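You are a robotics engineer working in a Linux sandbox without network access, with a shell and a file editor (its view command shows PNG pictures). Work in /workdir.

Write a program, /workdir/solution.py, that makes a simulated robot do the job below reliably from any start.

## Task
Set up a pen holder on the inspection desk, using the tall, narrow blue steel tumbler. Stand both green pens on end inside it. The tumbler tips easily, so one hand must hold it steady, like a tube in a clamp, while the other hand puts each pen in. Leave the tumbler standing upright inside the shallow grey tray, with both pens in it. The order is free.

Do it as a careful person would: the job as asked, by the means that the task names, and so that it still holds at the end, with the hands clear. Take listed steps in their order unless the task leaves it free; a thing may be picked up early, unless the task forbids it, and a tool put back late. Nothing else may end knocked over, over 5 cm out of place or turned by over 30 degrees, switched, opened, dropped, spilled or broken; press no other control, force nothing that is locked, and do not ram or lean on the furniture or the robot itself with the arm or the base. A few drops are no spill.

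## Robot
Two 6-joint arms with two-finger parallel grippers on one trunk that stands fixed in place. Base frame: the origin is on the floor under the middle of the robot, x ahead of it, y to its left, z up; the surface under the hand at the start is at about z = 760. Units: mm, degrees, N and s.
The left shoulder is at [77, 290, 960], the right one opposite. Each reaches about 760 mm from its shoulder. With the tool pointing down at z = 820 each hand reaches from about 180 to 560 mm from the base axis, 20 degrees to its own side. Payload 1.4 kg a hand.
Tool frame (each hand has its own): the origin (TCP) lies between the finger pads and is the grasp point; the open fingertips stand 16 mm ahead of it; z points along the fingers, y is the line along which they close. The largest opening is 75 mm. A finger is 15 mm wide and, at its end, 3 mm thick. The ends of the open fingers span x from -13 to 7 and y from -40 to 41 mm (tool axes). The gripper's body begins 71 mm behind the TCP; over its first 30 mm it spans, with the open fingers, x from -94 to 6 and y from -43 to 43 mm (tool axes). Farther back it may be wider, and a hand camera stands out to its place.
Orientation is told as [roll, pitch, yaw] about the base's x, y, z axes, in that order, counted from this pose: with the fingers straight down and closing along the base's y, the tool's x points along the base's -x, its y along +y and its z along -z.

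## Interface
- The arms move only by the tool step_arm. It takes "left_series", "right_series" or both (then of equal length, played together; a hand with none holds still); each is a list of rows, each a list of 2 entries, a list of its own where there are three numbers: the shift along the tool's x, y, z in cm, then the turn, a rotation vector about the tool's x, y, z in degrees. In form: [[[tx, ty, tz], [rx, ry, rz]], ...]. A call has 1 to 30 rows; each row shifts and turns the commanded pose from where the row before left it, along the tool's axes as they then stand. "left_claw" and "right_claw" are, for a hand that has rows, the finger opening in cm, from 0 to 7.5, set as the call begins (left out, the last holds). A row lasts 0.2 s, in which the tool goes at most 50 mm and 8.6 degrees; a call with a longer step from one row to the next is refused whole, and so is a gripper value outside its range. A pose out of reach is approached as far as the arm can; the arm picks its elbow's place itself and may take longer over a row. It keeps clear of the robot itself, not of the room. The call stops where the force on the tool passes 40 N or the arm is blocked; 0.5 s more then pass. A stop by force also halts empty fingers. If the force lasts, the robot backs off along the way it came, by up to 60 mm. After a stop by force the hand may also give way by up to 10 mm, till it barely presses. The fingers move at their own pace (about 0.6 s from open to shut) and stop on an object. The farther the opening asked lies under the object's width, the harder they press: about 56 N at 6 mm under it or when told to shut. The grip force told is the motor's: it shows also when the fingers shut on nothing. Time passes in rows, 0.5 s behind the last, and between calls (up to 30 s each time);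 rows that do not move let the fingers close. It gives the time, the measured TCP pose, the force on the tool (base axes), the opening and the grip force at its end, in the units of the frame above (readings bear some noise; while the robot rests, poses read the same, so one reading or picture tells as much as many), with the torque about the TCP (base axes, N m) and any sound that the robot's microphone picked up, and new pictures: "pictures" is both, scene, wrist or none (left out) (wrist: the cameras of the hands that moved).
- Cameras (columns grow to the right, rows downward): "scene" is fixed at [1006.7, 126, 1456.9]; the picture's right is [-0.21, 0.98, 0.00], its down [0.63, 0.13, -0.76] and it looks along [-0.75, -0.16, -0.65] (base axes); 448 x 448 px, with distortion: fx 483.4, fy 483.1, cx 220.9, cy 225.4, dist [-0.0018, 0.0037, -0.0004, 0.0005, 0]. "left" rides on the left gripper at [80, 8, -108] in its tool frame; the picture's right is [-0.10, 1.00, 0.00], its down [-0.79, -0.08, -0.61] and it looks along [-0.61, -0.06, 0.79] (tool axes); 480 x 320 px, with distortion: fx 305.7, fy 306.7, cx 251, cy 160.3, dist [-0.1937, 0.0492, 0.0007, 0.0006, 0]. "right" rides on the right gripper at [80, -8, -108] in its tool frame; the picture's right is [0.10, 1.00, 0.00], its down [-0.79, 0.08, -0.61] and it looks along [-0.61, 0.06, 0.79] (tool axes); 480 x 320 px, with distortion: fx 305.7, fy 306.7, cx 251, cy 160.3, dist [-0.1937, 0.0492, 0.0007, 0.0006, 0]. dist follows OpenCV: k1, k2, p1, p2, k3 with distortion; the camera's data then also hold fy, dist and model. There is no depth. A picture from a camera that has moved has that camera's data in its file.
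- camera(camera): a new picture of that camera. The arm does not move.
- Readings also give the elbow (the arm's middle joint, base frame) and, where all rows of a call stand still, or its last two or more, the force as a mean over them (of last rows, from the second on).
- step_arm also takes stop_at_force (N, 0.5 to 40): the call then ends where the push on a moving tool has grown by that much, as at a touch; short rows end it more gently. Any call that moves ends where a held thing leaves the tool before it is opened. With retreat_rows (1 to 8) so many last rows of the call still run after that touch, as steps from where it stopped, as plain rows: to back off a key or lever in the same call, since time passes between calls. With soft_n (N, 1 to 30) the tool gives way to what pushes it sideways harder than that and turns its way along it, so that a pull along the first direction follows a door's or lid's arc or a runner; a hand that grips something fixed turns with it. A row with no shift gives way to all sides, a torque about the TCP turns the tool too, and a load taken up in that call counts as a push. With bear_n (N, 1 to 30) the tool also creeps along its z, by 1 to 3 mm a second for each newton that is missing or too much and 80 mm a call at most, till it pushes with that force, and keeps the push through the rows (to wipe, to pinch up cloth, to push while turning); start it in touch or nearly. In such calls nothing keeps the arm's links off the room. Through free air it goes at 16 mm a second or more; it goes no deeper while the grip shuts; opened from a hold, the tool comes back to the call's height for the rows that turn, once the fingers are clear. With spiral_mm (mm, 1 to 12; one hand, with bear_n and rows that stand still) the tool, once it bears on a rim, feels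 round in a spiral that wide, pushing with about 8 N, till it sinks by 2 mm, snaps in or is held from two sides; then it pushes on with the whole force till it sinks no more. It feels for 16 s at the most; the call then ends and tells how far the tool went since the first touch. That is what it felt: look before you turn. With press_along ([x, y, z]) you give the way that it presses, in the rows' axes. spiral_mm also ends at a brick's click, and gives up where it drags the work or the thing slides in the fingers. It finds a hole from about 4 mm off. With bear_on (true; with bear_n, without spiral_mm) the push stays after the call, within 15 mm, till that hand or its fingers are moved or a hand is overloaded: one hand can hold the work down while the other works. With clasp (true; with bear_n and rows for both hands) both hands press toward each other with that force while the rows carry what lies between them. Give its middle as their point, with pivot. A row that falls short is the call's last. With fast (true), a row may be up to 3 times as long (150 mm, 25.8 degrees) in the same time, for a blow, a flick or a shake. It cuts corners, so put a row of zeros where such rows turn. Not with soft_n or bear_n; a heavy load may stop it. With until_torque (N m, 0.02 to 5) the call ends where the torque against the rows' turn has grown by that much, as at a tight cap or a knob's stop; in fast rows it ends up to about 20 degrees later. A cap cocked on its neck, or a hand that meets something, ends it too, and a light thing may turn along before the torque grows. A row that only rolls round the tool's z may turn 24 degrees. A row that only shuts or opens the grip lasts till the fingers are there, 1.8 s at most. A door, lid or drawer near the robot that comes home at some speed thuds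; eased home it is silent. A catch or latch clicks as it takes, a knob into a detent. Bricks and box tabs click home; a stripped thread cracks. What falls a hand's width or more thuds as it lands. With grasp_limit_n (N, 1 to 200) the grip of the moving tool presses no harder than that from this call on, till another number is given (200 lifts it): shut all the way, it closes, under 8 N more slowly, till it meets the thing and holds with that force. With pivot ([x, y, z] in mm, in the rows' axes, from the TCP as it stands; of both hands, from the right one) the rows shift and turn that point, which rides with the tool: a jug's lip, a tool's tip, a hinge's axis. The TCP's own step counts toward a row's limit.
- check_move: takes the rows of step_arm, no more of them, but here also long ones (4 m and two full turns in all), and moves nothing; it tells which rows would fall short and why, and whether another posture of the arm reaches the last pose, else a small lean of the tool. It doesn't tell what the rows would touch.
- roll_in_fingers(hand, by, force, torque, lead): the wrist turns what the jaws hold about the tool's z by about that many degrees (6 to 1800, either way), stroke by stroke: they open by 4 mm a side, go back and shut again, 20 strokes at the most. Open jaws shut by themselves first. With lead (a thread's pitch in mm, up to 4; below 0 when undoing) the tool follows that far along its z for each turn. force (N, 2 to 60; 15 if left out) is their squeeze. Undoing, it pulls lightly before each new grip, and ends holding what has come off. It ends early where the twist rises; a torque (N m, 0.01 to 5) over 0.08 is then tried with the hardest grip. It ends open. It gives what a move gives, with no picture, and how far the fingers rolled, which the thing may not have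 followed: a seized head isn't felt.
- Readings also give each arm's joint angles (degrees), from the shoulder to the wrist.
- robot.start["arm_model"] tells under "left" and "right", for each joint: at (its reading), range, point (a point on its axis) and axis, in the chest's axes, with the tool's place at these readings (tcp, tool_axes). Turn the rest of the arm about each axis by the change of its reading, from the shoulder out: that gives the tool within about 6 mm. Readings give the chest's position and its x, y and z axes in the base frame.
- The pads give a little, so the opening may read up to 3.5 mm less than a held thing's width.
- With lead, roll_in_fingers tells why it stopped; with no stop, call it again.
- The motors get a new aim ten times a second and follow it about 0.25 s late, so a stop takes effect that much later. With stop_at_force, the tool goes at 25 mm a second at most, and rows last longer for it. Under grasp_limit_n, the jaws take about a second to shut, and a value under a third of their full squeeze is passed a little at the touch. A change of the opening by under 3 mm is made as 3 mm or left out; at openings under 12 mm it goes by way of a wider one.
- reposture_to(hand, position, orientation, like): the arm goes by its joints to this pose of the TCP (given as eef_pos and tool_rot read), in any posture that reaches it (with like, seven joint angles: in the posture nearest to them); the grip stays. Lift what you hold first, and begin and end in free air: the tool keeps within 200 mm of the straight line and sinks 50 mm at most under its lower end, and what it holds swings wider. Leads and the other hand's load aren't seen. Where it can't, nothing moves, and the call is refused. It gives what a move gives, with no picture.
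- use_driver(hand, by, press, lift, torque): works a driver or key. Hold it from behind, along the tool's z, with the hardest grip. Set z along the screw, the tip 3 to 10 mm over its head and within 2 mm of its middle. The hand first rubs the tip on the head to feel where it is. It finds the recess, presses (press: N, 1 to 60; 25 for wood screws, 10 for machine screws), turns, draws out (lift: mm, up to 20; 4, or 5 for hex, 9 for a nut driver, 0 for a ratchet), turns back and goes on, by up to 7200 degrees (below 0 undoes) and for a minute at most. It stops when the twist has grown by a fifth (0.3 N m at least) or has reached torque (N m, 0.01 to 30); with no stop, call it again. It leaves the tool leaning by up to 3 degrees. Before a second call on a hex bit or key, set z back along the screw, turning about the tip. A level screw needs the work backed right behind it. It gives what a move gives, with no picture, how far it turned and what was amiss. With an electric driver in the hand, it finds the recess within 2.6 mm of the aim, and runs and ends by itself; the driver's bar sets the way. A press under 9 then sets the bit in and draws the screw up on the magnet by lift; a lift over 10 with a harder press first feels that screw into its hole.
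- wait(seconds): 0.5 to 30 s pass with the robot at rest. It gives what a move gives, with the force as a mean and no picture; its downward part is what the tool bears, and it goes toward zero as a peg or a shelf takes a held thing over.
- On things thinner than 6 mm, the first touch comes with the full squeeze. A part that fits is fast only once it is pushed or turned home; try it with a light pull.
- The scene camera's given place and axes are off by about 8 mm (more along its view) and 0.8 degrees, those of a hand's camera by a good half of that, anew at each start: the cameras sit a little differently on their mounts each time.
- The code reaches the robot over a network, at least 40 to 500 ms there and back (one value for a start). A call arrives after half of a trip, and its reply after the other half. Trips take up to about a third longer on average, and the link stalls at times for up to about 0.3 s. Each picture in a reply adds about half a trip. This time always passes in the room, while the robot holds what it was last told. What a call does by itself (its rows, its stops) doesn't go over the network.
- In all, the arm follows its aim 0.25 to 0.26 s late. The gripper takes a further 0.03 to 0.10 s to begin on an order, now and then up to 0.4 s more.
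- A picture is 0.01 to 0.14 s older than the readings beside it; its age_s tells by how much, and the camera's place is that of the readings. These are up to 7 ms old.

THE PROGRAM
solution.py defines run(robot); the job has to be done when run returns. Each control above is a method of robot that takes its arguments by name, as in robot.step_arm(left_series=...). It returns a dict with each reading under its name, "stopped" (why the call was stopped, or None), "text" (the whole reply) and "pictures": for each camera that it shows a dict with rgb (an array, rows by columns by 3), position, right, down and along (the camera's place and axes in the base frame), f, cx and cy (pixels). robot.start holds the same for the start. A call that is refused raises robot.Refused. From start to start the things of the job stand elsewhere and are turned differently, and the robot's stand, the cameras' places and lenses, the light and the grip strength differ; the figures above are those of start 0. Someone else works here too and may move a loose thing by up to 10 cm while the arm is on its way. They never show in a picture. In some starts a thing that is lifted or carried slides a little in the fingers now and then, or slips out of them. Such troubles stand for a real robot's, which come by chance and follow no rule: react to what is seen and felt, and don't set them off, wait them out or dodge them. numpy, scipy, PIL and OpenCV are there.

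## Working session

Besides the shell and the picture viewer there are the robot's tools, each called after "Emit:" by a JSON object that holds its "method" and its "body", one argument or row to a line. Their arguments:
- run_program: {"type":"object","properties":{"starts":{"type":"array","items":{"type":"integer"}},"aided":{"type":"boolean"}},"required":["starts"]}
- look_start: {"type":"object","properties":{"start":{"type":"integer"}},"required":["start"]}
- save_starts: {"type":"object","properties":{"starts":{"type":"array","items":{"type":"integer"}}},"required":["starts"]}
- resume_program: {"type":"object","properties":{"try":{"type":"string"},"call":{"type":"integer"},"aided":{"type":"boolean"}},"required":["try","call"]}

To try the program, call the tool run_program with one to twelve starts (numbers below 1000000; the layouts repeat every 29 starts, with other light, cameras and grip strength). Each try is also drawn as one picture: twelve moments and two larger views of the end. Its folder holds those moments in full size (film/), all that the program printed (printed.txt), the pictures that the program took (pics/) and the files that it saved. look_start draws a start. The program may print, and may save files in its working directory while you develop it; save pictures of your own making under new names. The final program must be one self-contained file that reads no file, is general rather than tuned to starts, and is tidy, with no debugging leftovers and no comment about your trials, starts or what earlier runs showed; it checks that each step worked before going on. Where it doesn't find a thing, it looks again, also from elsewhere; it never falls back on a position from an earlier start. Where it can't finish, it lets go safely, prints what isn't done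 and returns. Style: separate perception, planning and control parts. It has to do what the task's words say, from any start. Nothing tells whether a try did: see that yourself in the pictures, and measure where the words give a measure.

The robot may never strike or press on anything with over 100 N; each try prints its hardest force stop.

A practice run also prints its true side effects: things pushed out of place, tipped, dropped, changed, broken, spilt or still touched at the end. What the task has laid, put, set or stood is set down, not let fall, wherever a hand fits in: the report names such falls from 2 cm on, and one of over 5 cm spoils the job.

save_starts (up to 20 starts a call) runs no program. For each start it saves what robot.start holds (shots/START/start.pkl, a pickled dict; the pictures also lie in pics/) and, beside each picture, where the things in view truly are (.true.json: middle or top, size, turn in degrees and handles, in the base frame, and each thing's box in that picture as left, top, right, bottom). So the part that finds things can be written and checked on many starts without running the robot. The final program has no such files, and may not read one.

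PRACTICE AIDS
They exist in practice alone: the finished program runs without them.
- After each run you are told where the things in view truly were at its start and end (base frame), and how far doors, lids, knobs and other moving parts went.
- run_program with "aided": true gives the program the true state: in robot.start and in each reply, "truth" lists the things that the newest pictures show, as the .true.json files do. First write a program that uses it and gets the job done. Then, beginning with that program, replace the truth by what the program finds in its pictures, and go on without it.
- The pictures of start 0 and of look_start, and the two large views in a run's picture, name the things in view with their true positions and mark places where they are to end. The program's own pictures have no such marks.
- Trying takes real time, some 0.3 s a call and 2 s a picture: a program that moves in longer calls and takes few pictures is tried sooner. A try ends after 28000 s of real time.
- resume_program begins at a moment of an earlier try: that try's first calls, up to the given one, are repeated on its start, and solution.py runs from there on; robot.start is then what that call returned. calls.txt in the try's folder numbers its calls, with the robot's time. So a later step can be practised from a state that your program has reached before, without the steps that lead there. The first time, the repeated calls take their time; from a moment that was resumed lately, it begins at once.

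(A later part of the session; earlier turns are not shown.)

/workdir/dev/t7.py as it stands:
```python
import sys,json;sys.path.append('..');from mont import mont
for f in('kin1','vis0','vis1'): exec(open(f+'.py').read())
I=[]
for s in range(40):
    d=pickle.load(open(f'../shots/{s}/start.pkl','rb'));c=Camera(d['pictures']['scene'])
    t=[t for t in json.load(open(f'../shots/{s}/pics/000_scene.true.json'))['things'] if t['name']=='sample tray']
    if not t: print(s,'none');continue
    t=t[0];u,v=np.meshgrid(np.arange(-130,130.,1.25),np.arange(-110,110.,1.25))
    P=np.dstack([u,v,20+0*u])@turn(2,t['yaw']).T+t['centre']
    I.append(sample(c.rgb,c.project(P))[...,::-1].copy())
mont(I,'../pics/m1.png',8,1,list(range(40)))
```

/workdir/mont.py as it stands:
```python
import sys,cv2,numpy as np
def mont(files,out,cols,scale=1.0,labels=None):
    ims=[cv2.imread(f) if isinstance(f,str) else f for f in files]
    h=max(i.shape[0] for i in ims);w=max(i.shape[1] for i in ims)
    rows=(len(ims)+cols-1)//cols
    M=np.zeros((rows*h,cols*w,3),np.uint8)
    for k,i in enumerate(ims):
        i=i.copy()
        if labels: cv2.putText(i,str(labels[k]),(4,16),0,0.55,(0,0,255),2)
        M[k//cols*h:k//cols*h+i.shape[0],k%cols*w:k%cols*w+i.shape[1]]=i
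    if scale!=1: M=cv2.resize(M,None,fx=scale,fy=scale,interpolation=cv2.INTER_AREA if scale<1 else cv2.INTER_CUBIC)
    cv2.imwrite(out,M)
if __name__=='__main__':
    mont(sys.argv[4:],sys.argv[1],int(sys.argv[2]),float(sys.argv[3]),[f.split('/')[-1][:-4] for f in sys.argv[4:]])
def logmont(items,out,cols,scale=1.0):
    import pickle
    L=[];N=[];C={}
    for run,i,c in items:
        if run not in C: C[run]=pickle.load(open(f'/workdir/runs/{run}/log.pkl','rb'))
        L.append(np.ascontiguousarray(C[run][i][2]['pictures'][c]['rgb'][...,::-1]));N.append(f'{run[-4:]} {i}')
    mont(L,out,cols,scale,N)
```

View /workdir/pics/m1.png

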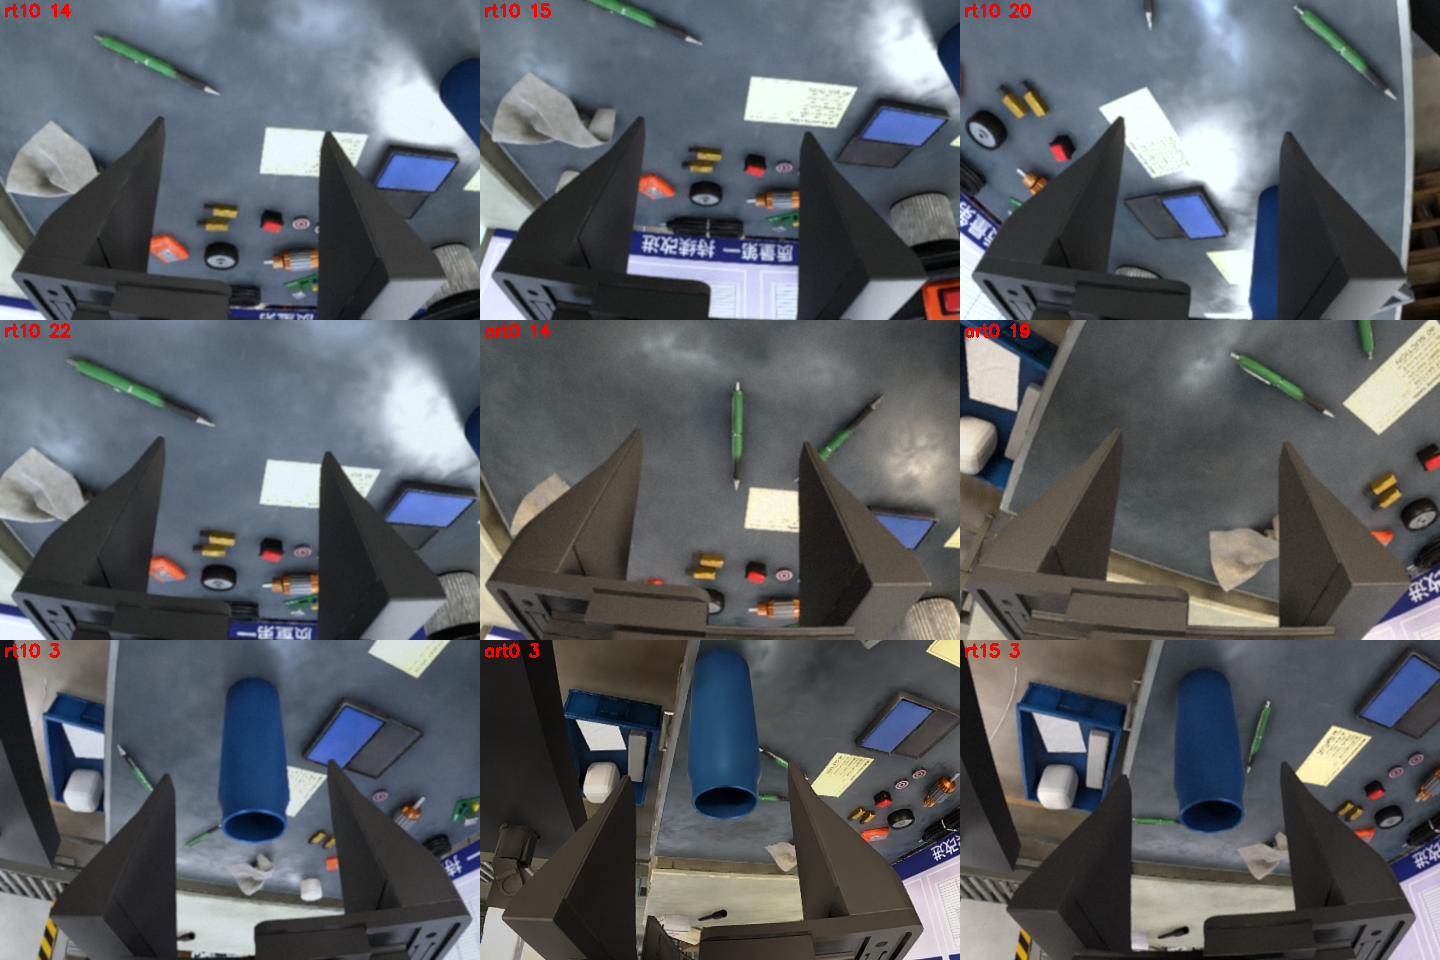

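```bash
cd /workdir/dev; sed -i "s/if t\['name'\]=='sample tray'\]/if t['name']=='sample tray' and 'centre' in t]/" t7.py; python3 t7.py; cat ../shots/0/pics/000_scene.true.json | head -60
```

```text
{"time_s": 0.0, "things": [{"name": "steel tumbler", "centre": [345.0, 8.0, 850.0], "size": [68.0, 68.0, 180.0], "yaw": 156.0, "tilt": 0, "foot_top_z": [760.0, 940.0], "box": [218, 202, 256, 297]}, {"name": "pen", "centre": [507.0, -242.0, 765.0], "size": [142.0, 12.0, 10.0], "yaw": 7.0, "tilt": 0, "foot_top_z": [760.0, 770.0], "box": [68, 295, 95, 358]}, {"name": "flask", "top": [345.0, 8.0, 768.0], "size": [47.0, 47.0], "yaw": 156.0}, {"name": "pen", "centre": [488.0, -130.0, 765.0], "size": [142.0, 12.0, 10.0], "yaw": 154.0, "tilt": 0, "foot_top_z": [760.0, 770.0], "box": [113, 303, 171, 354]}, {"name": "sample tray", "top": [451.0, 229.0, 768.0], "size": [160.0, 110.0], "yaw": 63.0}, {"name": "sample tray", "centre": [451.0, 229.0, 780.0], "size": [200.0, 150.0, 40.0], "yaw": 63.0, "tilt": 0, "foot_top_z": [760.0, 800.0], "box": [277, 283, 428, 412]}, {"name": "head route card", "centre": [610.0, -150.0, 760.0], "size": [127.0, 76.0, 0.0], "yaw": -87.0, "tilt": 0, "foot_top_z": [760.0, 760.0], "box": [61, 360, 152, 414]}, {"name": "cord route card", "centre": [610.0, 180.0, 760.0], "size": [127.0, 76.0, 0.0], "yaw": -90.0, "tilt": 0, "foot_top_z": [760.0, 760.0], "box": [271, 397, 357, 424]}, {"name": "ink pad", "centre": [650.0, 0.0, 768.0], "size": [110.0, 144.0, 16.0], "yaw": -90.0, "tilt": 0, "foot_top_z": [760.0, 776.0], "box": [143, 375, 236, 454]}, {"name": "QC PASS stamp", "centre": [610.0, 330.0, 799.0], "size": [62.0, 32.0, 78.0], "yaw": -90.0, "tilt": 0, "foot_top_z": [760.0, 838.0], "handles": [[610.0, 330.0, 820.0]], "box": [406, 415, 446, 454]}, {"name":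 "qc desk right drawer", "centre": [544.0, -248.0, 604.0], "handles": [[294.0, -248.0, 630.0]], "moves": "slides", "axis": [-1.0, 0.0, 0.0], "now": 0.0, "shut_open": [0.0, 427.0]}]}
```

View /workdir/pics/m1.png

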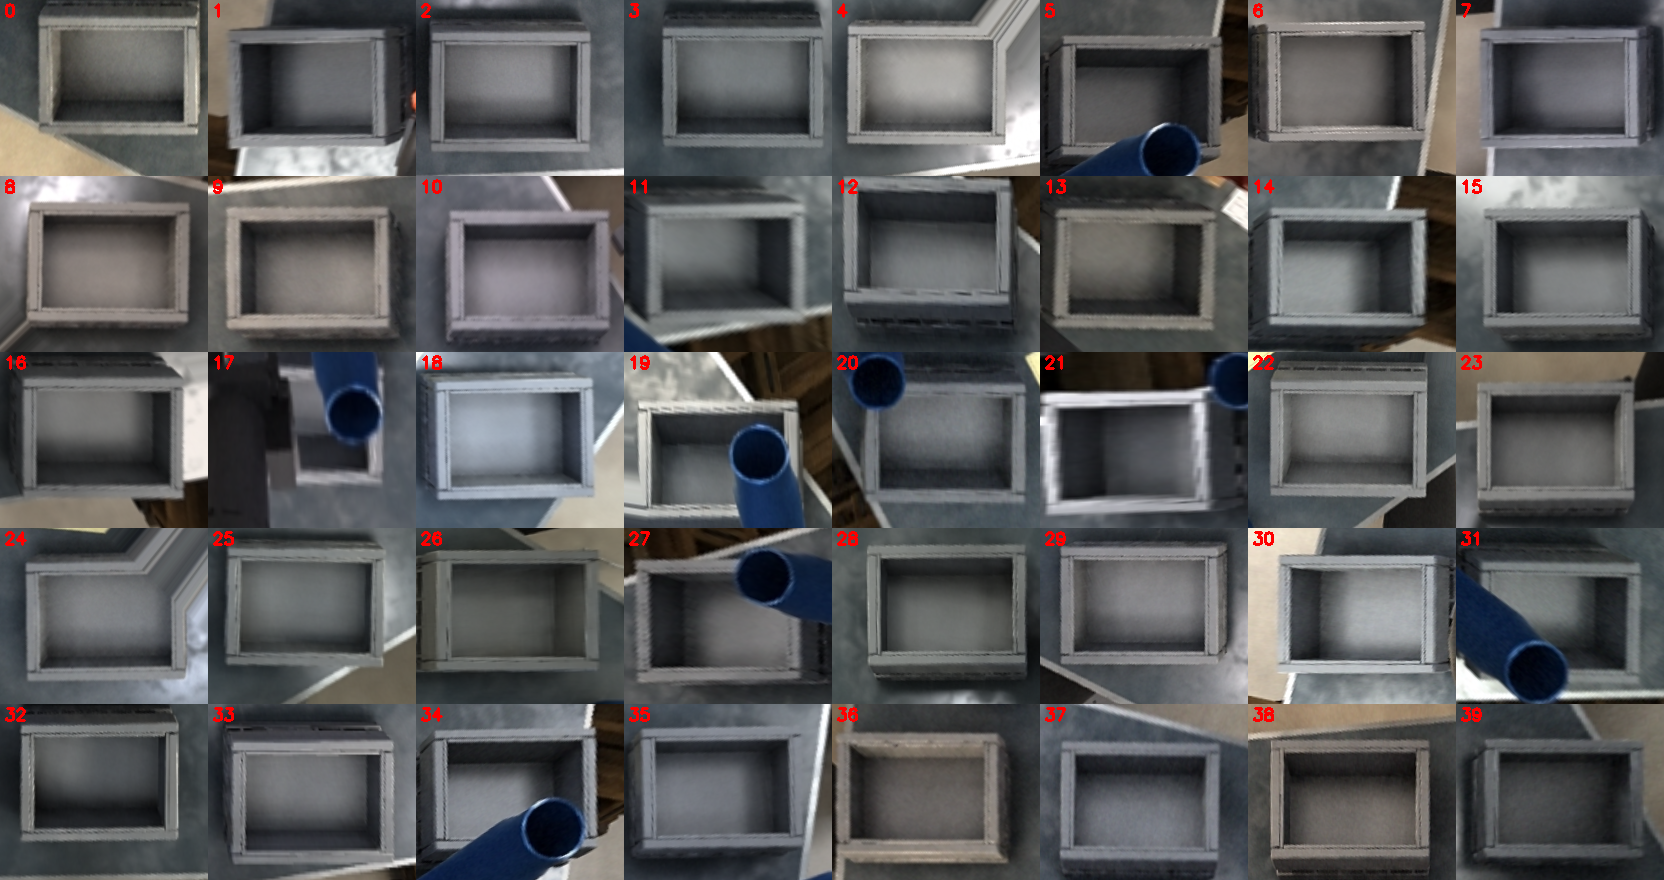

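```bash
cd /workdir; cat > summ2.py <<'E'
import json,pickle,glob,numpy as np
for s in range(29):
    t={}
    for k in (s,s+29):
      if k>=40: continue
      for c in ['scene','left','right']:
        for th in json.load(open(f'shots/{k}/pics/000_{c}.true.json'))['things']:
            if 'centre' in th: t[(th['name'],tuple(th['centre']))]=th
    o=[]
    for (n,c),th in sorted(t.items()):
        if n in('steel tumbler','pen','sample tray'): o.append(f"{n[-4:]}{[int(x) for x in c[:2]]}")
        elif 'drawer' in n: o.append(f"edge{th['handles'][0][:2]}")
        elif n in('ink pad','QC PASS stamp','head route card'): o.append(f"{n[:3]}{[int(x) for x in c[:2]]}y{int(th['yaw'])}")
    print(s,' '.join(o).replace(', ',','))
E
python3 summ2.py; python3 -c "
from mont import *
mont([f'shots/{s}/pics/000_scene.png' for s in range(13,29)],'pics/m2.png',4,0.8,list(range(13,29)))"
```

```text
0 QC [610,330]y-90 hea[610,-150]y-87 ink[650,0]y-90 pen[488,-130] pen[507,-242] edge[294.0,-248.0] tray[451,229] bler[345,8]
1 QC [560,430]y-90 hea[560,-50]y-87 ink[600,100]y-90 pen[294,-161] pen[426,-55] edge[244.0,-147.0] tray[370,371] bler[351,95]
2 hea[660,-50]y-87 ink[700,100]y-90 pen[434,-45] pen[558,-119] tray[490,198] bler[563,13]
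3 hea[660,-100]y-87 ink[700,50]y-90 pen[428,-47] pen[473,-352] tray[518,214] bler[564,-66]
4 QC [560,380]y-90 hea[560,-100]y-87 ink[600,50]y-90 pen[306,-162] pen[376,-317] edge[244.0,-198.0] tray[384,311] bler[315,68]
5 hea[610,-50]y-87 pen[330,-115] pen[465,-209] tray[427,211] bler[518,47]
6 QC [610,380]y-90 hea[610,-100]y-87 ink[650,50]y-90 pen[471,-313] pen[513,-91] edge[294.0,-198.0] tray[449,195] bler[371,36]
7 QC [610,380]y-90 hea[610,-100]y-87 ink[650,50]y-90 pen[381,-154] pen[393,-313] edge[294.0,-198.0] tray[421,128] bler[495,-41]
8 QC [610,330]y-90 hea[610,-150]y-87 ink[650,0]y-90 pen[337,-332] pen[446,-229] tray[447,306] bler[494,-82]
9 hea[610,-50]y-87 ink[650,100]y-90 pen[359,-262] pen[477,-121] edge[294.0,-148.0] tray[440,317] bler[404,14]
10 QC [560,330]y-90 hea[560,-150]y-87 ink[600,0]y-90 pen[312,-186] pen[458,-338] edge[244.0,287.0] edge[244.0,-248.0] tray[365,286] bler[429,4]
11 QC [610,380]y-90 hea[610,-100]y-87 ink[650,50]y-90 pen[367,-114] pen[409,-342] edge[294.0,-198.0] tray[431,323] bler[397,134]
12 hea[610,-50]y-87 ink[650,100]y-90 pen[367,-173] pen[500,-82] edge[294.0,-148.0] tray[418,357] bler[344,84]
13 pen[431,-168] pen[450,-333] tray[544,257] bler[557,-137]
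14 hea[560,-100]y-87 ink[600,50]y-90 pen[332,-150] pen[410,-310] tray[339,259] bler[326,24]
15 hea[660,-50]y-87 ink[700,100]y-90 pen[453,-300] pen[523,-49] tray[527,286] bler[425,3]
16 hea[610,-150]y-87 ink[650,0]y-90 pen[341,-92] pen[372,-283] tray[411,249] bler[452,-169]
17 hea[660,-150]y-87 ink[700,0]y-90 pen[380,-390] pen[449,-148] edge[344.0,-248.0] tray[447,196] bler[497,-18]
18 hea[660,-50]y-87 pen[471,-206] pen[557,-88] tray[484,263] bler[496,-28]
19 QC [610,430]y-90 hea[610,-50]y-87 ink[650,100]y-90 pen[383,-259] pen[393,-26] tray[407,255] bler[437,68]
20 hea[660,-100]y-87 ink[700,50]y-90 pen[409,-237] pen[450,-84] tray[481,186] bler[462,-17]
21 pen[590,-89] pen[601,-345] tray[524,271] bler[498,-100]
22 hea[660,-100]y-87 ink[700,50]y-90 pen[466,-260] pen[481,-122] tray[488,260] bler[455,25]
23 QC [660,430]y-90 hea[660,-50]y-87 ink[700,100]y-90 pen[383,-293] pen[478,-89] tray[419,384] bler[451,54]
24 hea[660,-50]y-87 ink[700,100]y-90 pen[397,-275] pen[486,-112] tray[522,353] bler[400,14]
25 QC [560,380]y-90 hea[560,-100]y-87 ink[600,50]y-90 pen[341,-108] pen[456,-240] edge[244.0,-198.0] tray[373,345] bler[423,24]
26 QC [610,380]y-90 hea[610,-100]y-87 ink[650,50]y-90 pen[325,-33] pen[489,-263] edge[294.0,-198.0] tray[421,181] bler[459,-35]
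27 QC [610,330]y-90 hea[610,-150]y-87 ink[650,0]y-90 pen[358,-178] pen[389,-398] edge[294.0,-248.0] tray[412,296] bler[464,77]
28 QC [610,430]y-90 hea[610,-50]y-87 ink[650,100]y-90 pen[429,-217] pen[431,-38] edge[294.0,-147.0] tray[460,269] bler[504,107]
```

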